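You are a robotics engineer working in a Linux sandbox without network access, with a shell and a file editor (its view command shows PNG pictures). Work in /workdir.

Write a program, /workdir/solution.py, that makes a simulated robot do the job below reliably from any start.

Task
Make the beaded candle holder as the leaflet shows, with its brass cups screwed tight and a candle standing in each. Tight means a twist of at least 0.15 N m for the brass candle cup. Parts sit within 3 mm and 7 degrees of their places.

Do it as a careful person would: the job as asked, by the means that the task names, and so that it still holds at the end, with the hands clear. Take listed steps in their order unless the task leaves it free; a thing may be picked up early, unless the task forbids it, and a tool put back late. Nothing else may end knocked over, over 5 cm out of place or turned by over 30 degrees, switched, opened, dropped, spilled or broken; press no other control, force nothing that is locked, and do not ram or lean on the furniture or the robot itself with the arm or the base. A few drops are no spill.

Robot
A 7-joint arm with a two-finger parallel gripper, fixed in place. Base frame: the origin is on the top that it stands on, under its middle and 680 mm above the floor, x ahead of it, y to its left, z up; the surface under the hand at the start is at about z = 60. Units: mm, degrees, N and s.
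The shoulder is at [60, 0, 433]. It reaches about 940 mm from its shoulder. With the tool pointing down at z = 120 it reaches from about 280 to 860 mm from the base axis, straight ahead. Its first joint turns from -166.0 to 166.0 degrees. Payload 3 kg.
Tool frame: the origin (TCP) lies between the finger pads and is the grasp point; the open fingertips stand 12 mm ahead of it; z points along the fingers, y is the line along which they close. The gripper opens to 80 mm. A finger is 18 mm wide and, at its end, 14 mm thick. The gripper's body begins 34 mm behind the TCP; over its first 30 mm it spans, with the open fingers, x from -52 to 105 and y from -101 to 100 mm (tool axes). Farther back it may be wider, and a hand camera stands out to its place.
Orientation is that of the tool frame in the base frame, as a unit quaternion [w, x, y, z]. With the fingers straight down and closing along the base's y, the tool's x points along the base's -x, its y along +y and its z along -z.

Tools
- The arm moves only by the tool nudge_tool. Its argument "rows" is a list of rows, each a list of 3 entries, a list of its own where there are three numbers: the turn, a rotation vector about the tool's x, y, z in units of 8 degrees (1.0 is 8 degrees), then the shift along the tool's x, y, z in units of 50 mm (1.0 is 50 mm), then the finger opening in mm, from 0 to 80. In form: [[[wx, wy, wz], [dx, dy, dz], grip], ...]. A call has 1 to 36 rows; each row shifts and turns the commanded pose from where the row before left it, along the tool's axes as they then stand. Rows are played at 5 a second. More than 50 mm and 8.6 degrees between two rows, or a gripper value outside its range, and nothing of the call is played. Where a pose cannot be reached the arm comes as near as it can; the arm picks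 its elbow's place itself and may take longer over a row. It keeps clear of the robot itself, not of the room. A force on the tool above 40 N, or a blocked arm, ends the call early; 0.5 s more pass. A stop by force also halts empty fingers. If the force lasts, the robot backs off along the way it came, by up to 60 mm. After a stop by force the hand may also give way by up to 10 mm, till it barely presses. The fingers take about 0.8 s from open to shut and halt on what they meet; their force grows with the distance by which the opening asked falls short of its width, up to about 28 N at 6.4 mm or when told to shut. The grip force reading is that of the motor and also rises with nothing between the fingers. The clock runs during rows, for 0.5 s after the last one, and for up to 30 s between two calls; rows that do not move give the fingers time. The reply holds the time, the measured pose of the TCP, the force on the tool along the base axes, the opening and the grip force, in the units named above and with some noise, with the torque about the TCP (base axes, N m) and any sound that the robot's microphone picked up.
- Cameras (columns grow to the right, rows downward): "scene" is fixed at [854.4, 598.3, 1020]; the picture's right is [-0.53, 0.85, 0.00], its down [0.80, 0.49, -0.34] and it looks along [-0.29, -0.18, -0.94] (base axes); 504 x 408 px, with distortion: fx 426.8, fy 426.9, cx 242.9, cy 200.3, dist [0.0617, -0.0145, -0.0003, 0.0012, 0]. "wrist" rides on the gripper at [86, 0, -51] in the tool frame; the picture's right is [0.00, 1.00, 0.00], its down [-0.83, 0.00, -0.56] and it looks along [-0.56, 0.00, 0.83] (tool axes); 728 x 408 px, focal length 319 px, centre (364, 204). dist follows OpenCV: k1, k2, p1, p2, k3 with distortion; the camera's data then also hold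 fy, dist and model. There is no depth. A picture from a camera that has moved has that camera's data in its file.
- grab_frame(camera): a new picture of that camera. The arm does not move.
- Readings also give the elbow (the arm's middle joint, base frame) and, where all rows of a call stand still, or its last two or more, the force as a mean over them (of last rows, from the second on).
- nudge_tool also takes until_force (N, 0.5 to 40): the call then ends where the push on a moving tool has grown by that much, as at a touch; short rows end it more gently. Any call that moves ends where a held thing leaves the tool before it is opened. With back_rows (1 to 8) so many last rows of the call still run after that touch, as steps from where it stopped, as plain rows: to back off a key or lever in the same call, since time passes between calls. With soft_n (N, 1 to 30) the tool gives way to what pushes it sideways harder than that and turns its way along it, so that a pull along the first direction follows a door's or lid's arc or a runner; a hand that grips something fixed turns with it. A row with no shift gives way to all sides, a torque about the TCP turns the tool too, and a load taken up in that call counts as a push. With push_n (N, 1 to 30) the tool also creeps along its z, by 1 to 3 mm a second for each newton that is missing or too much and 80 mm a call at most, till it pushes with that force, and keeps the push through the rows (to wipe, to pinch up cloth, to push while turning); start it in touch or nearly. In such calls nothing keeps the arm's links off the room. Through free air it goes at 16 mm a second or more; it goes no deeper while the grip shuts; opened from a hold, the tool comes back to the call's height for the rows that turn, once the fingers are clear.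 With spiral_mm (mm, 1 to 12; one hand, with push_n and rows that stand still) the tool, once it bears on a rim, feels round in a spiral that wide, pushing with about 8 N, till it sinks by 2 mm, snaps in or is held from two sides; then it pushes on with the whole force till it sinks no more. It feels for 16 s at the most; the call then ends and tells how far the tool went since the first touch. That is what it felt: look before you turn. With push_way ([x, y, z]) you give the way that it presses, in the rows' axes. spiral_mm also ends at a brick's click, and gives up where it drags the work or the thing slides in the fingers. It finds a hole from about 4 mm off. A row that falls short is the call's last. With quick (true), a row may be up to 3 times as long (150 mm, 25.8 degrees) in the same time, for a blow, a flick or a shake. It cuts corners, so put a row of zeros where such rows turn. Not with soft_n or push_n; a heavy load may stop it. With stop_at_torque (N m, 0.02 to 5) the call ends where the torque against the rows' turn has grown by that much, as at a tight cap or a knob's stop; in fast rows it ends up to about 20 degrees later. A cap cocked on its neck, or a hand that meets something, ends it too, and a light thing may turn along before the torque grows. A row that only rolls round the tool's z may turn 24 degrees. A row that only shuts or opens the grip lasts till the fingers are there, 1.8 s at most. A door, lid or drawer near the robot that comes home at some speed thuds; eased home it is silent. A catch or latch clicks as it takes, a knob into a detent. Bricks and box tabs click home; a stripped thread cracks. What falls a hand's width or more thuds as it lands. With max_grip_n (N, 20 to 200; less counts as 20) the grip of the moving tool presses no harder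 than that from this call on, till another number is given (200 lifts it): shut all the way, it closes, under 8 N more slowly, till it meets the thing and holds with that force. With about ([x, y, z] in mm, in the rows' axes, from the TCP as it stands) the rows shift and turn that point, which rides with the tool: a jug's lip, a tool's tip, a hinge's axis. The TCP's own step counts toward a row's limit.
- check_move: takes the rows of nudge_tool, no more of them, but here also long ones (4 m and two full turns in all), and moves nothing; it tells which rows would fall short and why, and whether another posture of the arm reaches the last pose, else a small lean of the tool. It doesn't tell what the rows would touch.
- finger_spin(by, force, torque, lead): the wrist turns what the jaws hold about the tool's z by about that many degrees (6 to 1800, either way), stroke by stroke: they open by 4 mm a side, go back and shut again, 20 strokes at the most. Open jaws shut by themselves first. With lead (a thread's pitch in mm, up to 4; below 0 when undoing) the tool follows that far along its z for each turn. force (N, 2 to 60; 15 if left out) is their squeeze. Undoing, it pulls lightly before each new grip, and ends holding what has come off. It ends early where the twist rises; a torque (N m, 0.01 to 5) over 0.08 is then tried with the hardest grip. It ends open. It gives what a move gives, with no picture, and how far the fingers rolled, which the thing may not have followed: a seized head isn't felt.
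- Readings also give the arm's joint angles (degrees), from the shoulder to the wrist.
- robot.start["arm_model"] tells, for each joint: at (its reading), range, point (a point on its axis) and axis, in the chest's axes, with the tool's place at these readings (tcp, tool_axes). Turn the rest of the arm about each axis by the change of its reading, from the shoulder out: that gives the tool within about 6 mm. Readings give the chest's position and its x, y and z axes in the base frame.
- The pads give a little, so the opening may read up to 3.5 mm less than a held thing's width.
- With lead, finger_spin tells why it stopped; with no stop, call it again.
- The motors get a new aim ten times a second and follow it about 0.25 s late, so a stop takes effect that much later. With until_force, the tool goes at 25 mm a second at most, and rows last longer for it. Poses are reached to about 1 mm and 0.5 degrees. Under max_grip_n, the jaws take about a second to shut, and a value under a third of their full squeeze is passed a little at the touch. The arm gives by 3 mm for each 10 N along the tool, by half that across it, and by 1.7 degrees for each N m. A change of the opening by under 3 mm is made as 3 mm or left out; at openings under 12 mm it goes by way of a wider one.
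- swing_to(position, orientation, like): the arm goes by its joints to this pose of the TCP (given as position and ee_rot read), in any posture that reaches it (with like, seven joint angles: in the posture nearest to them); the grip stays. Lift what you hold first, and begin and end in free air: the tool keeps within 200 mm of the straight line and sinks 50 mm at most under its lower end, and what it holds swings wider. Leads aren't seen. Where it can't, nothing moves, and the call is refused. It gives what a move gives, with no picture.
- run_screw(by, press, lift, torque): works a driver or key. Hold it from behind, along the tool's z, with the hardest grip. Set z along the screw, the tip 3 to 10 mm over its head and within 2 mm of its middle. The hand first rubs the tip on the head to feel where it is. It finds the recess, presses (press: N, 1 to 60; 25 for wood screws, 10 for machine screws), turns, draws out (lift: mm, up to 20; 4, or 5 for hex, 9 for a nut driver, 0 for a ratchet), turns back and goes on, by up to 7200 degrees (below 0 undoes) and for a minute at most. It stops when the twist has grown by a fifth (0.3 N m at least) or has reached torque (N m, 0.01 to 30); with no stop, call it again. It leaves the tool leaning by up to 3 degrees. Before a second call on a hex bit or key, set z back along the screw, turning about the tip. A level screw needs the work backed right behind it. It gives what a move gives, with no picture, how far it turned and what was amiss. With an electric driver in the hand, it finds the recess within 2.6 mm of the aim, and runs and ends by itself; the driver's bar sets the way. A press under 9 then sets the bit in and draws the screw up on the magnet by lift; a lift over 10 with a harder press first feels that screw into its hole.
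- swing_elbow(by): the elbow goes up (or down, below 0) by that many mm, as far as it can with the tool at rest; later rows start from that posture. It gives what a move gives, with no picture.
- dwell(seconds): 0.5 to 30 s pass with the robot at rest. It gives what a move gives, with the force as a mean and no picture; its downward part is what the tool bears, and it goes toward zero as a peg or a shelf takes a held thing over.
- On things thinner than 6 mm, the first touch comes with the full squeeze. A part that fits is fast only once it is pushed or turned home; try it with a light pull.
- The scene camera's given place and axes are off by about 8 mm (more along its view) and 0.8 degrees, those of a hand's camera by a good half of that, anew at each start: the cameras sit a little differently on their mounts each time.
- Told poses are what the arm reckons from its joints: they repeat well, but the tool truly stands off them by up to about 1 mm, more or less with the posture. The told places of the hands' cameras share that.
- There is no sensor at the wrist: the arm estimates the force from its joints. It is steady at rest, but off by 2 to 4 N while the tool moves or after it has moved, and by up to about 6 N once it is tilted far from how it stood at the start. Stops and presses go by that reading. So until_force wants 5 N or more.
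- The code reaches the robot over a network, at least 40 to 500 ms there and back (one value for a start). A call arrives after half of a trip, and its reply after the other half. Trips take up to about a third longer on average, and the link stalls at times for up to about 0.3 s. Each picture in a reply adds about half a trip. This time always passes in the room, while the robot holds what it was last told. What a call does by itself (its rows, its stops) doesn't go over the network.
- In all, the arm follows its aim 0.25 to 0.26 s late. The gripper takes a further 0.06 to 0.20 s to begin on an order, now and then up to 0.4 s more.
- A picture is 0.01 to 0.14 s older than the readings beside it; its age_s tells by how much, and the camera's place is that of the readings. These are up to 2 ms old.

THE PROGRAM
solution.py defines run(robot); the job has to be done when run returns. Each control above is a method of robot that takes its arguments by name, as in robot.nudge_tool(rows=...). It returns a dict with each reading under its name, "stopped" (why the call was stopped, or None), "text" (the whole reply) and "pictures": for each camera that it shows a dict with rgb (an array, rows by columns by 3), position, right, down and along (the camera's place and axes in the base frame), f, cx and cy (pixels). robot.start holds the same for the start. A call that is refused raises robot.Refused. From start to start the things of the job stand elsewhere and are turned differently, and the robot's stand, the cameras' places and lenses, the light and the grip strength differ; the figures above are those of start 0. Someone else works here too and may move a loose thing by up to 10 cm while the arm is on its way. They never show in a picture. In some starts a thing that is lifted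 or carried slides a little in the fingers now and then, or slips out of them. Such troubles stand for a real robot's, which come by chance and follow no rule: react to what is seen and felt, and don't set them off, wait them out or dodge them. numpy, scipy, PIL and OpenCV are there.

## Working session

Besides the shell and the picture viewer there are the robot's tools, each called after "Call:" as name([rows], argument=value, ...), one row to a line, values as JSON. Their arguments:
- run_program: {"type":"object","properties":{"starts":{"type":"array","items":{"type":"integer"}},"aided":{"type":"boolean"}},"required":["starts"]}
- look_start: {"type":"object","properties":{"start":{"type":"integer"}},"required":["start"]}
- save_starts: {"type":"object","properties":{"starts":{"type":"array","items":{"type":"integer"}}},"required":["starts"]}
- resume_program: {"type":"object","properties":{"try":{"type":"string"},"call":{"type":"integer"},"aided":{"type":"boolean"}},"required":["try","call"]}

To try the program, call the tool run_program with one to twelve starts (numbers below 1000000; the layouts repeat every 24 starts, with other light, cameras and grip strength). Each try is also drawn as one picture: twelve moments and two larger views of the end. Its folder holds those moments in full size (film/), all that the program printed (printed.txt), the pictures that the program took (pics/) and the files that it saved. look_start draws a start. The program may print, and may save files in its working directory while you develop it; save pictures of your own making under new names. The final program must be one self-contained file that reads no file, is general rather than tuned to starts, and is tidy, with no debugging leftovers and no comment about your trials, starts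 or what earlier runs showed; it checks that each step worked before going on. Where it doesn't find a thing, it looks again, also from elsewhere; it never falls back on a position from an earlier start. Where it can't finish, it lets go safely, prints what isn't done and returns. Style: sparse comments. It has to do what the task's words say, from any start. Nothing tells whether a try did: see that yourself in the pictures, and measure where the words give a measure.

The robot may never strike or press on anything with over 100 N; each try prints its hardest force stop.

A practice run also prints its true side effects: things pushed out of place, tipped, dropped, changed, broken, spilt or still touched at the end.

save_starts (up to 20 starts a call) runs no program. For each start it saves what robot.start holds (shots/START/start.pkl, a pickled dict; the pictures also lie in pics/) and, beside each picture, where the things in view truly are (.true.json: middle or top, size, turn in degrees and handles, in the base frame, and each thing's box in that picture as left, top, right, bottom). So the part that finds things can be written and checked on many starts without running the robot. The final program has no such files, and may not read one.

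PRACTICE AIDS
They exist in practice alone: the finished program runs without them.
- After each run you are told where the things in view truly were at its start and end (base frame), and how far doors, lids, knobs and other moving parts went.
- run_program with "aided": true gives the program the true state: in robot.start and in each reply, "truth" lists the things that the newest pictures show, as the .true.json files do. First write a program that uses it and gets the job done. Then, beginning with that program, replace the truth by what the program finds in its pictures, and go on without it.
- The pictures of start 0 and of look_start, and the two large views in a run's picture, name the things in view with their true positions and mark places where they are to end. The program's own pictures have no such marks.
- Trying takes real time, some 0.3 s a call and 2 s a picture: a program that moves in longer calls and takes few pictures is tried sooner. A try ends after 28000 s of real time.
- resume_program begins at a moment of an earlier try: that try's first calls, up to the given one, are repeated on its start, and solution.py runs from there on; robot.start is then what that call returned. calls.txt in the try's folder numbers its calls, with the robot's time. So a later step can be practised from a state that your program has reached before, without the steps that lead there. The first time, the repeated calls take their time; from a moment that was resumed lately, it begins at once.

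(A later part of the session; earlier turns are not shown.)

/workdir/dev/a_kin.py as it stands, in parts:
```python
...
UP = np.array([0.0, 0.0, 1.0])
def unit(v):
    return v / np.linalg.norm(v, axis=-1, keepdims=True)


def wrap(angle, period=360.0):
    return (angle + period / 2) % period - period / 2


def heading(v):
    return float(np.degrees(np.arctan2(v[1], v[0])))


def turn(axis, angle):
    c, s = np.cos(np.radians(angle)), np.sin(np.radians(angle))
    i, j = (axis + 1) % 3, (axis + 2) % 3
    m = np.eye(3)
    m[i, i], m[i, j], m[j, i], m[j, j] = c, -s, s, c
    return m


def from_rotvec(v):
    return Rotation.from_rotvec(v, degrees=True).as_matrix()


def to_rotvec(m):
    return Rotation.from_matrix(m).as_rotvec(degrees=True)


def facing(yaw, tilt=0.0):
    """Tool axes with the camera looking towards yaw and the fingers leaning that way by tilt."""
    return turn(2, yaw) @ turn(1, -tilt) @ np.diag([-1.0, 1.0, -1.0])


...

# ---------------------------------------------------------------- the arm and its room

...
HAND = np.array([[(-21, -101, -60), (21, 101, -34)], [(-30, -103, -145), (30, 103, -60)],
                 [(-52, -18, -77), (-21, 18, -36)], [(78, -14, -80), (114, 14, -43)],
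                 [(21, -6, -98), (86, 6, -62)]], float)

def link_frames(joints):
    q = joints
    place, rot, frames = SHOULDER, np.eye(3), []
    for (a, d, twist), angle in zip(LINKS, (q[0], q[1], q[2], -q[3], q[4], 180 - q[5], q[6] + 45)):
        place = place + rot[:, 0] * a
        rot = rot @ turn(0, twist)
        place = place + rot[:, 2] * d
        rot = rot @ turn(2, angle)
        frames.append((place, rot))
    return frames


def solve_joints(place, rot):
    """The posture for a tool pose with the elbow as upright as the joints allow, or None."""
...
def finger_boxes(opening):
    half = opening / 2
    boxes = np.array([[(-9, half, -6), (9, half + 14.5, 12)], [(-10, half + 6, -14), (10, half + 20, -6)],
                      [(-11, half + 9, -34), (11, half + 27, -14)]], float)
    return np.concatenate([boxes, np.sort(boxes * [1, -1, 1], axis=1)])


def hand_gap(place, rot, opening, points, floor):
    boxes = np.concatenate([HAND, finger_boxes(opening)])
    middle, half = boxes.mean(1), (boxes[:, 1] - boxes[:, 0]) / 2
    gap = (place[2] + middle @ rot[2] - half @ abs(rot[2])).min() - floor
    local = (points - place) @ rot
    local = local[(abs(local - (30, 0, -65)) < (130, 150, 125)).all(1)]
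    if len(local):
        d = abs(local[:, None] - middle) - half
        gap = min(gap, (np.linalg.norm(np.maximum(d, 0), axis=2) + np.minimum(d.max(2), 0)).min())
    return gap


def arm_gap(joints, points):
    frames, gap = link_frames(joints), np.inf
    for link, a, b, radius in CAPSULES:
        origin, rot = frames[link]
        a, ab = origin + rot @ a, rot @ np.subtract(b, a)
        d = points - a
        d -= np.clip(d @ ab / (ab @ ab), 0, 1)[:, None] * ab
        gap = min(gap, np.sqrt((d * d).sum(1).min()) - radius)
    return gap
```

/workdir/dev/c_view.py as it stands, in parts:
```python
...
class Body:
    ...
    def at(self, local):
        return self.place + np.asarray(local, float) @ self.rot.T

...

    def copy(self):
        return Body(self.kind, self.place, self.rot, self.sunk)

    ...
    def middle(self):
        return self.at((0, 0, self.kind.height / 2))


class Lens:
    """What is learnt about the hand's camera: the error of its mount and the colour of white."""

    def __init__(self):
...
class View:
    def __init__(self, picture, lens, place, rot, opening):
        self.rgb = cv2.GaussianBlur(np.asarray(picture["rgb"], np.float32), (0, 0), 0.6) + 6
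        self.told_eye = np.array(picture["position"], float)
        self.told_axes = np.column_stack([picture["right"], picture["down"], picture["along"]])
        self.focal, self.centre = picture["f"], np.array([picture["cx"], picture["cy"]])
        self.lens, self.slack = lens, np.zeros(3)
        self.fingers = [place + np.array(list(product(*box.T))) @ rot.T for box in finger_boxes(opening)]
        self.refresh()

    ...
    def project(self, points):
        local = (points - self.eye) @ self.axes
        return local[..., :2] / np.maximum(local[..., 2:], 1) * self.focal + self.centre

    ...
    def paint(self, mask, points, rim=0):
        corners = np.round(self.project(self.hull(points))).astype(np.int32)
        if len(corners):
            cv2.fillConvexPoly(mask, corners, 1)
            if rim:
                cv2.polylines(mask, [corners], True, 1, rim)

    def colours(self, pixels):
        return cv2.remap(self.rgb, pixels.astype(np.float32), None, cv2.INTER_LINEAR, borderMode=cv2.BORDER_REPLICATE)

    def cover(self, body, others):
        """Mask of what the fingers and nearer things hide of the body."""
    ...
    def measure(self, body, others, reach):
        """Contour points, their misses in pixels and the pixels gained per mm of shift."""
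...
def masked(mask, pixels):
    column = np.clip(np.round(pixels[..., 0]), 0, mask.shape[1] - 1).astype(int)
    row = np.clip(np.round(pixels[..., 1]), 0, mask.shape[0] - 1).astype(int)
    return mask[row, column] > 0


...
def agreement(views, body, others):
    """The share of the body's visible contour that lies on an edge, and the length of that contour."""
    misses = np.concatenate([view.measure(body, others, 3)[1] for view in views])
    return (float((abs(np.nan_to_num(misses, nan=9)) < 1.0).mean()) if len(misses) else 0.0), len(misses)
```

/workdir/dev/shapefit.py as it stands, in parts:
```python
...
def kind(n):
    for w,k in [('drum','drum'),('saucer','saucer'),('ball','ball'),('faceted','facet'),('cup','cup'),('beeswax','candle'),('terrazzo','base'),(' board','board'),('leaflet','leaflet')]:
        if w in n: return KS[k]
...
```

```bash
cd /workdir; cat > dev/b_things.py <<'E'


# ---------------------------------------------------------------- the things

def tint(a, b, along, across, dark=-2.4, bright=0.1):
    """Likeness to a range of colours, given by log(R/G) and log(G/B), their spread and the log brightness."""
    axes = turn(2, heading((a, b)))[:2, :2] / (along, across)

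    def likeness(rgb):
        level = np.log(rgb)
        mean = level.mean(-1)
        off = (((level[..., :2] - level[..., 1:] - (a, b)) @ axes) ** 2).sum(-1)
        return 1 / (1 + (off + ((mean - np.clip(mean, dark, bright)) / 0.15) ** 2) ** 2)
    return likeness


def lathe(profile, sides, step=None):
    radii, levels = np.array(profile, float).T
    if step:
        fine = np.linspace(levels[0], levels[-1], int(np.ptp(levels) / step) + 2)
        radii, levels = np.interp(fine, levels, radii), fine
    angles = np.linspace(0, 2 * np.pi, sides, endpoint=False)
    return np.array([(r * np.cos(a), r * np.sin(a), z) for r, z in zip(radii, levels) for a in angles])


def plate(length, width, levels, radii=(2, 2)):
    points = []
    for k, (sx, sy) in enumerate([(1, 1), (-1, 1), (-1, -1), (1, -1)]):
        r = radii[sx > 0]
        for a in np.radians(np.linspace(0, 90, 12) + 90 * k):
            x, y = sx * (length / 2 - r) + r * np.cos(a), sy * (width / 2 - r) + r * np.sin(a)
            points += [(x, y, z) for z in levels]
    return np.array(points)


def lattice(xs, ys, z, step):
    return np.array(list(product(*(np.linspace(a, b, int((b - a) / step) + 2) for a, b in (xs, ys)), [z])), float)


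class Kind:
    """Convex pieces for seeing, and a skin of points for keeping clear."""

    def __init__(self, name, likeness, pieces, skin, height, flat=False):
        self.name, self.likeness, self.pieces, self.skin = name, likeness, pieces, skin
        self.height, self.flat, self.round = height, flat, False


class Turned(Kind):
    """A thing with an axis, made of (radius, height) profiles. It is gripped `grip` mm above its foot."""

    def __init__(self, name, likeness, profiles, height, grip=0, width=0, sides=40):
        super().__init__(name, likeness, [lathe(p, sides) for p in profiles],
                         np.concatenate([lathe(p, 16, 6) for p in profiles]), height)
        self.round, self.grip, self.width = sides > 8, grip, width
        self.radius = max(r for p in profiles for r, _ in p)


def bead(name, likeness, half, height, sides=40):
    profile = half + [(r, height - z) for r, z in reversed(half)]
    return Turned(name, likeness, [profile], height, max(14, height / 2 + 3), 2 * half[-1][0], sides)


DRUM = [(12.95, 0.38), (14.19, 1.2), (14.72, 3.1)]
SAUCER = [(12, 0.1), (16.46, 1.2), (18.57, 2.6), (19.88, 4.2), (20.16, 6), (20.36, 8)]
FACETED = [(9.49, 0.27), (15.97, 6.44)]
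TEAL = bead("teal bead", tint(-0.6, -0.02, 0.35, 0.13), DRUM, 24)
PURPLE = bead("purple bead", tint(0.28, -0.5, 0.25, 0.14), DRUM, 24)
PINK = bead("pink bead", tint(0.37, -0.14, 0.2, 0.1), SAUCER, 16)
GREEN = bead("green bead", tint(-0.35, 0.43, 0.22, 0.13), SAUCER, 16)
YELLOW = bead("yellow bead", tint(0.14, 0.8, 0.35, 0.08, -1.6), FACETED, 22, 8)
ORANGE = bead("orange bead", tint(0.49, 0.62, 0.28, 0.1, -1.6), FACETED, 22, 8)
BALL = bead("wooden bead", tint(0.18, 0.26, 0.16, 0.06, -1.5),
            [(7.63, 0), (11.28, 2.5), (13.64, 5), (15.43, 8), (16.55, 11.5), (16.87, 15)], 30)
CUP = Turned("brass cup", tint(0.36, 1.05, 0.7, 0.17, -2.8),
             [[(9.15, 0), (9.15, 11)], [(18.57, 10.6), (18.57, 13.2)], [(12.8, 13), (12.8, 32.7)]], 33, 35, 26)
CANDLE = Turned("candle", tint(0.13, 0.35, 0.14, 0.045, -1.3),
                [[(9.5, 0), (11.02, 3), (11.02, 74.2), (8.77, 80), (3.2, 85.7)]], 86, 68, 22)
CANDLE.skin = np.vstack([CANDLE.skin, (0, 0, 95)])
ROD = Turned("rod", lambda rgb: np.zeros(rgb.shape[:-1]), [[(2.74, -58), (2.74, -1.8), (1.7, 0)]], -10, sides=16)
BASE = Kind("base", tint(0, 0, 0.06, 0.06, -0.45, 0.25), [plate(229.46, 65.59, [22.3], (16.35, 28.42))],
            lattice((-115, 115), (-33, 33), 24, 9), 24, True)
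BOARD = Kind("board", tint(0.23, 0.19, 0.16, 0.05, -1.5, -0.6), [plate(131.9, 271.9, [0, 7.75])],
             lattice((-66, 66), (-136, 136), 7, 14), 8, True)
SHEET = lattice((-211, 211), (0, 263), 0, 17) @ [[1, 0, 0], [0, 0.534, 1], [0, 0, 0]]
LEAFLET = Kind("leaflet", tint(0.02, 0.02, 0.09, 0.07, -0.9, 0.25), [SHEET],
               np.vstack([SHEET, lattice((-211, 211), (0, 263), 0, 25) @ [[1, 0, 0], [0, -0.2, 1], [0, 0, 0]] + (0, 193, 0)]), 265)
TABLE = tint(0.16, 0.24, 0.16, 0.05, -0.8)

PEGS = list(product((108, 36, -36, -108), (-36, 36)))
KITS = [[YELLOW, PURPLE, BALL, TEAL, TEAL, BALL, PINK, PINK], [GREEN, ORANGE, CUP, CANDLE, CUP, CANDLE, CUP, CANDLE]]
RACK = lattice((14, 58), (-134, 62), 24, 9)
ROD_TOPS = [(-78, 0, 70), (0, 0, 128), (78, 0, 70)]
STEPS = [(TEAL, 0), (TEAL, 2), (BALL, 1), (PINK, 0), (PINK, 2), (YELLOW, 1), (GREEN, 1), (BALL, 1),
         (CUP, 0), (CUP, 2), (CUP, 1), (CANDLE, 0), (CANDLE, 2), (CANDLE, 1)]
E
cat > dev/d_find.py <<'E'


class Chart:
    """The pictures laid over one another on level planes round a spot."""
    STEP = 5

    def __init__(self, views, spot, span):
        self.views, self.layers = views, {}
        way = np.arange(-span, span + 1, self.STEP)
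        self.grid = np.stack(np.meshgrid(spot[0] + way, spot[1] + way, [0.0], indexing="ij"), -1)[:, :, 0]

    def layer(self, likeness, z):
        if (likeness, z) not in self.layers:
            total, count = np.zeros((2, *self.grid.shape[:2]))
            for view in self.views:
                pixels = view.project(self.grid + z * UP)
                seen = ~masked(view.blind, pixels)
                total[seen] += likeness(view.colours(pixels)[seen] / view.lens.white)
                count += seen
            self.layers[likeness, z] = cv2.GaussianBlur(total / np.maximum(count, 1), (0, 0), 1)
        return self.layers[likeness, z]

    def match(self, probes, table, away_from=(), room=0):
        """Score, place and axes of the best pose for a list of (likeness, point, weight)."""
        best, free = (-np.inf, None, None), np.ones(self.grid.shape[:2])
        for place in away_from:
            free *= np.linalg.norm((self.grid - place)[..., :2], axis=2) > room
        for yaw in range(0, 360, 4):
            rot, score = turn(2, yaw), 0
            for likeness, point, weight in probes:
                shift = np.round(rot[:2] @ point / self.STEP).astype(int)
                score = score + weight * np.roll(self.layer(likeness, table + point[2]), -shift, (0, 1))
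            k = np.unravel_index(np.argmax(score * free), free.shape)
            if score[k] > best[0]:
                best = score[k], self.grid[k] + table * UP, rot
        return best[0] / sum(max(weight, 0) for _, _, weight in probes), best[1], best[2]


def board_probes(kit):
    return ([(kind.likeness, (x, y, 50 if kind is CANDLE else 22), 1) for kind, (y, x) in zip(kit, PEGS)] +
            [(BOARD.likeness, (x, y, 8), 0.4) for x, y in product((-56, 0, 56), (-72, 0, 72))])


BASE_PROBES = ([(BASE.likeness, (x, y, 22), 1) for x, y in product((-95, -40, 40, 95), (-20, 20))] +
               [(BASE.likeness, (x, y, 22), -1) for x, y in product((-80, 0, 80), (-48, 48))] +
               [(BASE.likeness, (x, 0, 22), -2) for x in (-128, 128)])
LEAFLET_PROBES = ([(LEAFLET.likeness, (x, 0.534 * z, z), 1) for x, z in product((-198, -70, 70, 198), (12, 130, 250))] +
                  [(LEAFLET.likeness, (x, 0.534 * z, z), -0.7) for x, z in product((-226, 226), (12, 130, 250))] +
                  [(LEAFLET.likeness, (x, 0.534 * z, z), -0.7) for x, z in product((-170, 0, 170), (-14, 278))])
E
cat > dev/off.py <<'E'
import pickle,glob,sys,time,json
exec(''.join(open(f'/workdir/dev/{f}.py').read() for f in ('a_kin','b_things','c_view','d_find')))
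np.set_printoptions(precision=2,suppress=True,linewidth=200)
def load(f,lens):
    d=pickle.load(open(f,'rb')); v=View(d['pic'],lens,d['p'],d['R'],d['w']); v.name=f; v.d=d; return v
def draw(v,bodies,others,z=2):
    im=cv2.resize(np.clip(v.rgb[...,::-1]-6,0,255).astype(np.uint8),None,fx=z,fy=z,interpolation=cv2.INTER_CUBIC)
    for b in bodies:
        P,m,g=v.measure(b,others,3)
        for p,e in zip(v.project(P),m): cv2.circle(im,tuple(np.round((p*z+(z-1)/2)*8).astype(int)),7,(255,0,0) if abs(e)<1 else (0,0,255),-1,cv2.LINE_AA,3)
    return im
E
cat > dev/t1.py <<'E'
exec(open('/workdir/dev/off.py').read())
q=solve_joints(np.array([500,200,150.]),facing(30,-20)); p,R=link_frames(q)[6]; print(p+207*R[:,2], to_rotvec(R.T@facing(30,-20)))
ims=[]
for s in (0,1,2,3,7,9,10,12,13,19,20,22):
    lens=Lens(); t0=time.time()
    V=[load(f,lens) for f in sorted(glob.glob(f'runs/016_start{s}/top*.pkl'))]
    top=np.concatenate([v.rgb[v.blind==0] for v in V]); lens.white=np.median(top[top[:,2]>np.percentile(top[:,2],93)],0)
    T={t['name']:t for t in pickle.load(open(f'runs/016_start{s}/truth.pkl','rb'))}
    p=pickle.load(open(f'runs/016_start{s}/scene.pkl','rb'))['pic']; C=np.array(p['position']); d=np.array(p['along']); c=C+d*(30-C[2])/d[2]
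    ch=Chart(V,c,650); sc={z:[ch.match(board_probes(k),z) for k in KITS] for z in range(-40,121,20)}
    z=max(sc,key=lambda z:sc[z][0][0]+sc[z][1][0]); print(s,'z',z,T['bead board']['foot_top_z'][0],np.array([a[0]+b[0] for a,b in sc.values()]))
    out=[]
    l1=ch.match(LEAFLET_PROBES,z); l2=ch.match(LEAFLET_PROBES,z,[l1[1]],350)
    for n,m in zip(('bead board','candle board','terrazzo candle base','candle holder leaflet','candle holder leaflet'),sc[z]+[ch.match(BASE_PROBES,z),l1,l2]):
        t=T[n]; c0=np.array(t['centre'])+(turn(2,t['yaw'])@[0,-96.5,0] if 'leaf' in n else 0)
        out.append('%.2f %s %.0f'%(m[0],(turn(2,t['yaw']).T@(m[1]-c0))[:2].round(),wrap(heading(m[2][:,0])-t['yaw'])))
    print('   ',' | '.join(out),'%.1fs'%(time.time()-t0))
E
python3 dev/t1.py
```

```text
[500. 200. 150.] [  0.  -0. 135.]
0 z 60 60.0 [0.84 0.91 1.11 1.43 1.69 1.75 1.62 1.26 0.94]
    0.92 [1. 0.] 2 | 0.82 [-5.  6.] -2 | 0.95 [-4.  1.] 1 | 0.54 [0. 2.] 1 | 0.53 [-357.  189.] -163 9.7s
1 z 0 0.0 [1.56 1.74 1.78 1.7  1.48 1.2  1.   0.88 0.83]
    0.94 [0. 4.] 3 | 0.84 [-5.  7.] 1 | 0.97 [-7.  5.] 0 | 0.67 [-2.  6.] 0 | 0.56 [-412.  226.] -112 8.5s
2 z 60 60.0 [0.85 0.94 1.13 1.41 1.7  1.72 1.59 1.27 0.98]
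    0.91 [ 1. -3.] 3 | 0.81 [-4. -4.] -3 | 0.94 [-3. -4.] -179 | 0.55 [ 95. 186.] 161 | 0.54 [-587.  204.] -143 8.2s
3 z 0 0.0 [1.61 1.7  1.74 1.6  1.25 0.96 0.78 0.74 0.72]
    0.88 [2. 2.] 2 | 0.85 [-5. -7.] 2 | 0.97 [-5. -6.] 0 | 0.58 [ 3. -5.] -0 | 0.55 [-572.  277.] -124 7.2s
7 z 60 60.0 [0.84 0.93 1.1  1.38 1.69 1.78 1.7  1.35 1.  ]
    0.91 [9. 9.] 2 | 0.88 [ 8. -1.] 0 | 0.94 [9. 3.] 1 | 0.59 [11.  5.] 0 | 0.52 [-459.  218.] -144 9.1s
9 z -20 0.0 [1.69 1.77 1.76 1.61 1.28 0.98 0.86 0.77 0.76]
    0.92 [ 1. -1.] 1 | 0.85 [-1.  1.] -0 | 0.96 [-2.  3.] -180 | 0.71 [8. 4.] 0 | 0.51 [-337.  299.] -144 8.5s
10 z -20 0.0 [1.73 1.83 1.83 1.66 1.4  1.11 0.95 0.84 0.75]
    0.95 [1. 0.] 2 | 0.88 [4. 0.] 0 | 0.97 [-0.  1.] -180 | 0.70 [-1. 10.] -2 | 0.57 [-177.  314.] -150 8.3s
12 z 60 60.0 [0.83 0.9  1.13 1.47 1.68 1.7  1.48 1.11 0.84]
    0.86 [-3. -2.] -2 | 0.83 [-7. -3.] -1 | 0.73 [-3. -6.] -2 | 0.59 [-4. -5.] -1 | 0.44 [-650.   94.] -49 8.3s
13 z 60 60.0 [0.85 0.99 1.24 1.57 1.71 1.74 1.6  1.18 0.92]
    0.93 [14.  4.] 0 | 0.82 [2. 1.] 1 | 0.96 [ 7. -0.] 1 | 0.55 [-106.  121.] 146 | 0.54 [465. 181.] 158 8.3s
19 z 60 60.0 [0.81 0.92 1.1  1.43 1.73 1.78 1.65 1.26 0.97]
    0.91 [2. 5.] 0 | 0.88 [-3.  0.] 2 | 0.89 [-3.  1.] 1 | 0.60 [4. 7.] 1 | 0.51 [-364.  163.] -143 8.3s
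20 z 0 0.0 [1.6  1.77 1.79 1.73 1.47 1.14 0.91 0.84 0.77]
    0.95 [5. 2.] 0 | 0.84 [-1.  5.] -0 | 0.97 [0. 6.] -180 | 0.67 [0. 8.] 0 | 0.59 [-190.  313.] -152 6.1s
22 z 60 60.0 [0.84 0.97 1.19 1.51 1.69 1.72 1.54 1.19 0.96]
    0.91 [7. 9.] 0 | 0.81 [ 2. -6.] -2 | 0.83 [5. 2.] -179 | 0.53 [191. 213.] 180 | 0.49 [-191.  213.] -168 5.4s
```

```bash
cd /workdir; cat > dev/t2.py <<'E'
exec(open('/workdir/dev/off.py').read())
ims=[]
for s in (13,22,1):
    lens=Lens()
    V=[load(f,lens) for f in sorted(glob.glob(f'runs/016_start{s}/top*.pkl'))]
    top=np.concatenate([v.rgb[v.blind==0] for v in V]); lens.white=np.median(top[top[:,2]>np.percentile(top[:,2],93)],0)
    ims.append(np.hstack([np.clip(v.rgb[...,::-1]-6,0,255) for v in V]))
    ims.append(np.hstack([np.stack([LEAFLET.likeness(v.rgb/lens.white),TABLE(v.rgb/lens.white),BOARD.likeness(v.rgb/lens.white)],-1)*255 for v in V]))
cv2.imwrite('v/t.png',cv2.resize(np.vstack(ims).astype(np.uint8),None,fx=.62,fy=.62,interpolation=cv2.INTER_AREA))
E
python3 dev/t2.py
```

```text
(no output)
```

View /workdir/v/t.png

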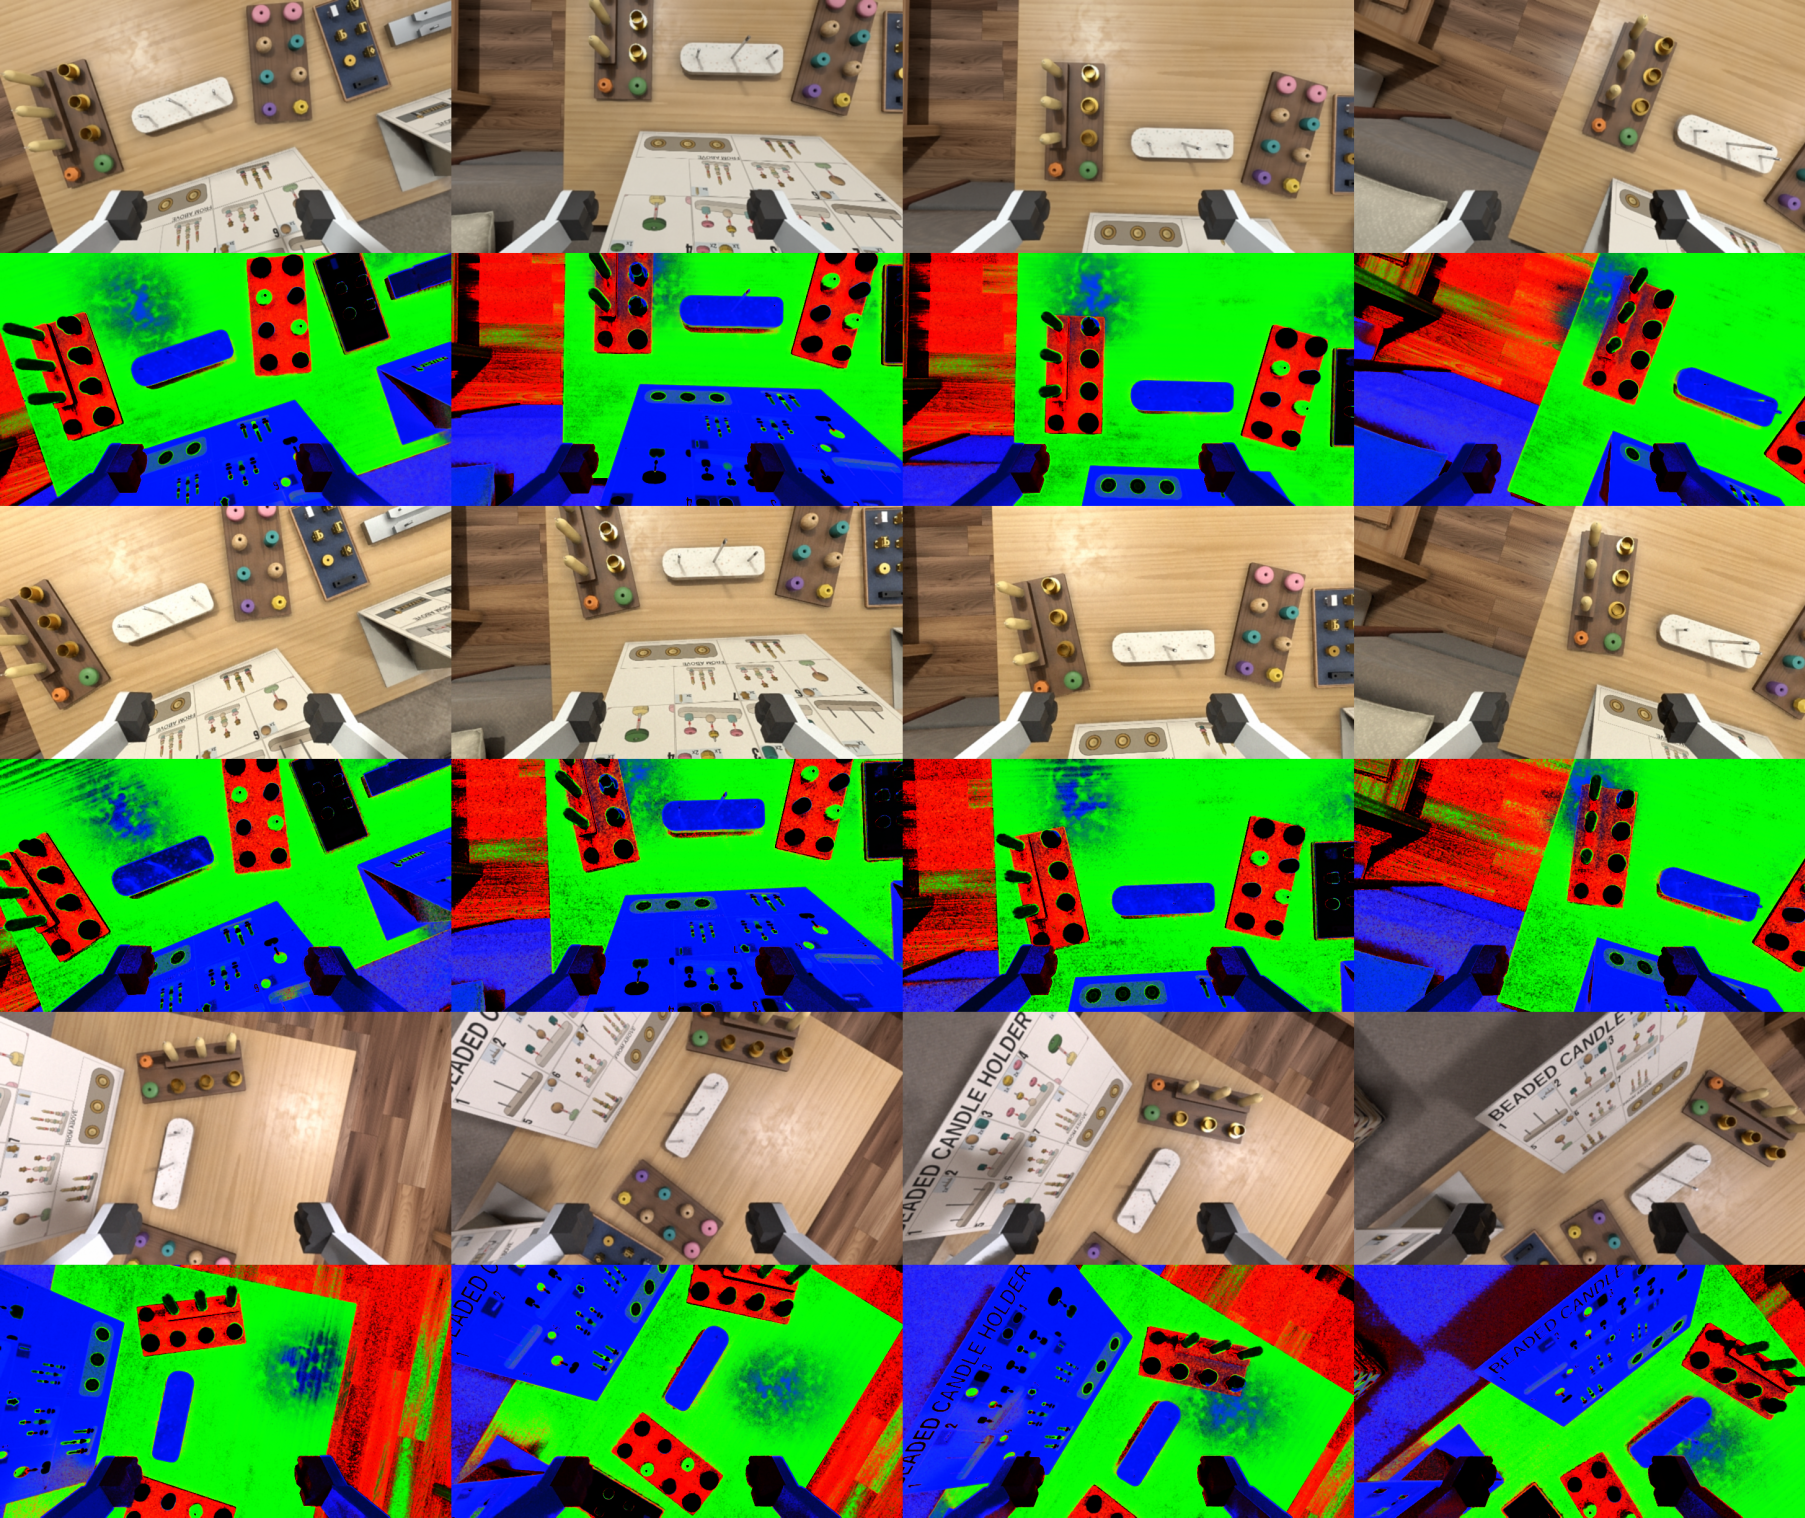

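```bash
cd /workdir; python3 - <<'E'
s=open('dev/d_find.py').read()
s=s.replace("total[seen] += likeness(view.colours(pixels)[seen] / view.lens.white)","total[seen] += 2 * likeness(view.colours(pixels)[seen] / view.lens.white) - 1")
s=s.replace("k = np.unravel_index(np.argmax(score * free), free.shape)","k = np.unravel_index(np.argmax(np.where(free, score, -np.inf)), free.shape)")
s=s.replace("sum(max(weight, 0) for _, _, weight in probes)","sum(abs(weight) for _, _, weight in probes)")
s=s[:s.index('LEAFLET_PROBES')]+'''LEAFLET_PROBES = ([(LEAFLET.likeness, (x, 0.534 * z, z), 1) for x, z in product((-200, -70, 70, 200), (12, 70))] +
                  [(TABLE, (x, -10, 0), 1) for x in (-200, -70, 70, 200)] + [(TABLE, (x, 5, 0), 2) for x in (-224, 224)])
'''
open('dev/d_find.py','w').write(s)
s=open('dev/b_things.py').read()
s=s.replace("tint(0.02, 0.02, 0.09, 0.07, -0.9, 0.25)","tint(0.02, 0.02, 0.09, 0.07, -0.55, 0.25)")
open('dev/b_things.py','w').write(s)
E
sed -i 's/ch=Chart(V,c,650)/ch=Chart(V,c,700)/' dev/t1.py; python3 dev/t1.py | grep '|'
```

```text
    0.85 [1. 0.] 2 | 0.64 [-5.  6.] -2 | 0.95 [-4.  1.] 1 | 0.71 [-7.  2.] 1 | 0.44 [-361.  -20.] 1 6.7s
    0.87 [0. 4.] 3 | 0.68 [-5.  7.] 1 | 0.98 [-7.  5.] 0 | 0.74 [-7.  1.] 0 | 0.43 [-597.   71.] -20 6.1s
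    0.82 [ 1. -3.] 3 | 0.62 [-4. -4.] -3 | 0.95 [-3. -4.] -179 | 0.73 [-1. -1.] 1 | 0.55 [-570.   73.] 33 5.8s
    0.77 [2. 2.] 2 | 0.70 [-5. -7.] 2 | 0.97 [-5. -6.] 0 | 0.77 [-2. -6.] -0 | 0.35 [-725.  109.] -172 5.8s
    0.81 [9. 9.] 2 | 0.75 [ 8. -1.] 0 | 0.95 [9. 3.] 1 | 0.79 [11.  5.] 0 | 0.49 [-535.  -43.] 52 5.7s
    0.84 [ 1. -1.] 1 | 0.70 [-1.  1.] -0 | 0.97 [-2.  3.] 0 | 0.80 [3. 4.] 0 | 0.29 [-352. -101.] 92 5.9s
    0.90 [1. 0.] 2 | 0.76 [4. 0.] 0 | 0.98 [-0.  1.] 0 | 0.77 [ 9. 10.] 2 | 0.33 [313. 186.] 58 5.8s
    0.73 [-3. -2.] -2 | 0.67 [-7. -3.] -1 | 0.76 [-3. -6.] -2 | 0.77 [-9. -5.] -1 | 0.43 [-633.  -21.] 3 5.9s
    0.86 [14.  4.] 0 | 0.63 [2. 1.] 1 | 0.96 [ 7. -0.] 1 | 0.80 [12. -0.] 2 | 0.44 [-409.   17.] 30 6.4s
    0.82 [2. 5.] 0 | 0.75 [-3.  0.] 2 | 0.90 [-3.  1.] -179 | 0.74 [1. 4.] 1 | 0.56 [-632.  -14.] 1 5.9s
    0.90 [5. 2.] 0 | 0.69 [-1.  5.] -0 | 0.97 [0. 6.] 0 | 0.87 [0. 8.] 0 | 0.36 [-300.  193.] -64 5.7s
    0.81 [7. 9.] 0 | 0.63 [ 2. -6.] -2 | 0.85 [5. 2.] 1 | 0.81 [7. 0.] 0 | 0.45 [-449.   26.] 20 5.9s
```

```bash
cd /workdir; python3 - <<'E'
s=open('dev/a_kin.py').read()
i=s.index('def hand_gap'); j=s.index('def arm_gap')
s=s[:i]+'''def tool_pose(joints):
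    place, rot = link_frames(joints)[6]
    return place + 207 * rot[:, 2], rot @ turn(2, 135)


def hand_boxes(opening, load=None):
    boxes = [HAND + [[-3], [3]], finger_boxes(opening)]
    return np.concatenate(boxes if load is None else boxes + [[(load.min(0), load.max(0))]])


def hand_gap(place, rot, boxes, points, floor=-np.inf):
    middle, half = boxes.mean(1), (boxes[:, 1] - boxes[:, 0]) / 2
    gap = min(25, (place[2] + middle @ rot[2] - half @ abs(rot[2])).min() - floor)
    local = (points - place) @ rot
    local = local[((local > boxes[:, 0].min(0) - gap) & (local < boxes[:, 1].max(0) + gap)).all(1)]
    if len(local):
        d = abs(local[:, None] - middle) - half
        gap = min(gap, (np.linalg.norm(np.maximum(d, 0), axis=2) + np.minimum(d.max(2), 0)).min())
    return gap


'''+s[j:]
s=s.replace('''# ---------------------------------------------------------------- the arm and its room''','''def upending(axis):
    """The least turn that brings an axis upright."""
    pivot = np.cross(axis, UP) + (1e-9, 0, 0)
    return from_rotvec(unit(pivot) * np.degrees(np.arccos(np.clip(axis[2], -1, 1))))


def level_distance(a, b):
    return np.linalg.norm(np.subtract(a, b)[..., :2], axis=-1)


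# ---------------------------------------------------------------- the arm and its room''')
s=s.replace('''def link_frames''','''
def link_frames''').replace('''], float)



def link_frames''','''], float)


def link_frames''')
open('dev/a_kin.py','w').write(s)
s=open('dev/b_things.py').read()
s=s.replace("[[(2.74, -58), (2.74, -1.8), (1.7, 0)]], -10, sides=16)","[[(2.74, -104), (2.74, -1.8), (1.7, 0)]], -10, sides=16)")
open('dev/b_things.py','w').write(s)
s=open('dev/c_view.py').read()
s=s.replace('''    def copy(self):''','''    def skin(self):
        return self.at(self.kind.skin)

    def copy(self):''')
s=s.replace('''        return self.at((0, 0, self.kind.height / 2))
''','''        return self.at((0, 0, self.kind.height / 2))

    @property
    def upright(self):
        return self.rot[2, 2] > 0.9
''')
s+='''

def fill(views, body, others):
    """How much of what should show of the body has its colour."""
    found = [np.zeros(0)]
    for view in views:
        mask = np.zeros_like(view.blind)
        for piece in body.kind.pieces:
            view.paint(mask, body.at(np.maximum(piece, (-np.inf, -np.inf, body.sunk))))
        found.append(body.kind.likeness(view.rgb[mask > view.cover(body, others)] / view.lens.white))
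    found = np.concatenate(found)
    return float(found.mean()) if len(found) else 0.0


def shows(views, body, others):
    """From 0 to 1, how surely the body is where it is thought to be."""
    return agreement(views, body, others)[0] * min(1.0, fill(views, body, others) / 0.6)
'''
open('dev/c_view.py','w').write(s)
E
cat > dev/e_arm.py <<'E'


# ---------------------------------------------------------------- moving

class Trouble(Exception):
    pass


class Arm:
    def __init__(self, robot):
        self.robot, self.lens, self.opening = robot, Lens(), 80.0
        self.read(robot.start)
        self.aim = self.place, self.rot

    def read(self, reply):
        self.place = np.array(reply["position"], float)
        self.rot = Rotation.from_quat(np.roll(reply["ee_rot"], -1)).as_matrix()
        self.joints, self.width, self.stopped = np.array(reply["joint angles"]), reply["width"], reply["stopped"]
        note_reply(self, reply)  #D
        return reply

    def moved(self, reply, place, rot):
        self.read(reply)
        arrived = not self.stopped and np.linalg.norm(self.place - place) < 5
        self.aim = (place, rot) if arrived else (self.place, self.rot)
        return arrived

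    def slide(self, place, rot=None, step=40, **guard):
        """A straight move; tells whether it got there."""
        start, first = self.aim
        spin = np.zeros(3) if rot is None else to_rotvec(first.T @ rot)
        n = int(np.ceil(max(np.linalg.norm(place - start) / step, np.linalg.norm(spin) / 7.5, 1)))
        shift, rots = (place - start) / n, [first @ from_rotvec(spin * k / n) for k in range(n + 1)]
        rows = [[(spin / n / 8).tolist(), (shift @ rots[k] / 50).tolist(), self.opening] for k in range(n)]
        for k in range(0, n, 36):
            end = min(k + 36, n)
            if not self.moved(self.robot.nudge_tool(rows=rows[k:end], **guard), start + end * shift, rots[end]):
                return False
        return True

    def rise(self, by, step=40):
        return self.slide(self.aim[0] + by * UP, step=step)

    def settle(self, place, rot=None):
        for _ in range(3):
            if not self.slide(self.aim[0] + place - self.place, rot) or level_distance(place, self.place) < 0.35:
                break

    def swing(self, place, rot, joints):
        quaternion = np.roll(Rotation.from_matrix(rot).as_quat(), 1)
        return self.moved(self.robot.swing_to(position=place.tolist(), orientation=quaternion.tolist(),
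                                              like=joints.tolist()), place, rot)

    def grip(self, opening):
        self.opening = float(min(opening, 80))
        self.moved(self.robot.nudge_tool(rows=[[[0, 0, 0], [0, 0, 0], self.opening]]), *self.aim)

    def screw(self, by, torque):
        """Rolls what is between the fingers; gives the angle rolled and whether the twist was reached."""
        reply = self.read(self.robot.finger_spin(by=by, lead=1, torque=torque))
        self.aim, self.opening = (self.place, self.rot), self.width
        log("spin", by, reply.get("fingers rolled"), self.stopped, self.place, self.width)  #D
        return abs(reply["fingers rolled"]), "twist" in (self.stopped or "")

    def look(self):
        picture = self.read(self.robot.grab_frame(camera="wrist"))["pictures"]["wrist"]
        note_picture(self, picture)  #D
        return View(picture, self.lens, self.place, self.rot, self.width)
E
grep -h "fingers rolled" runs/01[1-4]_start15/printed.txt | cut -c1-420 | head -12; cat runs/014_start15/calls.txt | tail -5
```

```text
spin p [465.6 229.9  99.4] e [-1.1 -0.1 -1.8] r [0.2 0.2 1.4] F [1.8, 0.5, -0.1] Tz 0.11 w 42.0  clk 279.5 {'mean force': [1.8, 0.69, -0.14], 'fingers rolled': 720.0, 'strokes': 6}
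    clock: 279.5 | position: [465.6, 229.9, 99.4] | ee_rot: [-0.004, 0.011, 1.0, -0.003] | contact_force: [1.8, 0.5, -0.1] | mean force: [1.8, 0.69, -0.14] | torque: [-0.13, 0.23, 0.11] | width: 42.0 | gripper_force: 0.1 | joint angles: [31.5, 29.2, -1.4, 139.7, 2.9, 11.7, 28.8] | elbow: [254.1, 116.0, 669.0] | chest position: [0.0, 0.0, 433.0] | chest axes: [[1.0, 0.0, 0.0], [0.0, 1.0, 0.0], [0.0, 0.0, 1.0]] | finge
spin p [466.4 229.6  96.8] e [ 0.8 -0.3 -2.6] r [0.7 0.1 0.3] F [-0.3, 0.2, -1.2] Tz 0.06 w 42.0  clk 331.6 {'mean force': [-0.34, 0.12, -1.12], 'fingers rolled': 720.0, 'strokes': 6}
    clock: 331.6 | position: [466.4, 229.6, 96.8] | ee_rot: [-0.005, 0.014, 1.0, -0.009] | contact_force: [-0.3, 0.2, -1.2] | mean force: [-0.34, 0.12, -1.12] | torque: [0.17, 0.1, 0.06] | width: 42.0 | gripper_force: 0.1 | joint angles: [32.7, 29.7, -2.4, 139.3, 3.1, 12.0, 29.1] | elbow: [254.0, 120.1, 666.8] | chest position: [0.0, 0.0, 433.0] | chest axes: [[1.0, 0.0, 0.0], [0.0, 1.0, 0.0], [0.0, 0.0, 1.0]] | fing
spin p [466.8 229.2  96.7] e [ 0.4 -0.4 -0.1] r [-0.8 -0.1 23.4] F [-1.4, 1.2, -0.7] Tz 0.04 w 41.7 the twist at the wrist rose to the torque asked for clk 345.3 {'mean force': [-1.57, 1.24, -0.76], 'fingers rolled': 21.0, 'strokes': 2}
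    clock: 345.3 | position: [466.8, 229.2, 96.7] | ee_rot: [-0.002, 0.216, 0.976, -0.003] | contact_force: [-1.4, 1.2, -0.7] | mean force: [-1.57, 1.24, -0.76] | torque: [-0.11, -0.03, 0.04] | width: 41.7 | gripper_force: 0.1 | joint angles: [36.8, 29.9, -5.0, 139.4, 11.9, 11.4, 45.6] | elbow: [248.1, 131.0, 666.1] | chest position: [0.0, 0.0, 433.0] | chest axes: [[1.0, 0.0, 0.0], [0.0, 1.0, 0.0], [0.0, 0.0, 1.0]] 
spin p [466.4 230.   97.3] e [ 0.6  0.1 -2. ] r [ 0.2  0.2 60.3] F [-0.5, -0.3, 0.1] Tz 0.01 w 42.0  clk 320.8 {'mean force': [-0.59, -0.14, 0.16], 'fingers rolled': 600.0, 'strokes': 5}
spin p [466.5 230.1  97.7] e [ 0.7  0.2 -1.6] r [ -0.   -0.1 -40.9] F [-0.9, 0.6, 0.5] Tz -0.03 w 41.7 it turns too hard, or the strokes slip, at about 0.64 N m clk 355.2 {'mean force': [-0.77, 0.4, 0.67], 'fingers rolled': 798.0, 'strokes': 9}
spin p [622.5 229.9  98.6] e [ 0.2  0.6 -2.9] r [   0.3   -0.2 -129.2] F [0.6, 0.9, -1.0] Tz 0.02 w 42.0  clk 435.4 {'mean force': [0.63, 1.05, -0.97], 'fingers rolled': 1130.0, 'strokes': 7}
spin p [622.4 229.3  97. ] e [-0.1 -0.6 -1.6] r [  0.3   0.5 -58.2] F [-1.3, 0.2, -0.9] Tz 0.21 w 42.0 the twist at the wrist rose to the torque asked for clk 472.9 {'mean force': [-1.52, 0.42, -0.87], 'fingers rolled': 333.0, 'strokes': 4}
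spin p [543.8 229.9 156.6] e [ 0.   0.6 -2.9] r [   0.1   -0.6 -158.9] F [-2.1, -0.9, -0.3] Tz 0.15 w 42.0  clk 562.2 {'mean force': [-2.02, -0.94, -0.27], 'fingers rolled': 1100.0, 'strokes': 7}
spin p [544.2 230.  154.9] e [ 0.4  0.1 -1.7] r [   0.2   -0.7 -168.8] F [0.9, -0.2, -0.4] Tz -0.1 w 41.7 the twist at the wrist rose to the torque asked for clk 607.7 {'mean force': [0.85, -0.22, -0.29], 'fingers rolled': 363.0, 'strokes': 5}
194 498.6 s grab_frame
195 562.2 s finger_spin
196 562.3 s grab_frame
197 607.7 s finger_spin
198 607.9 s grab_frame
```

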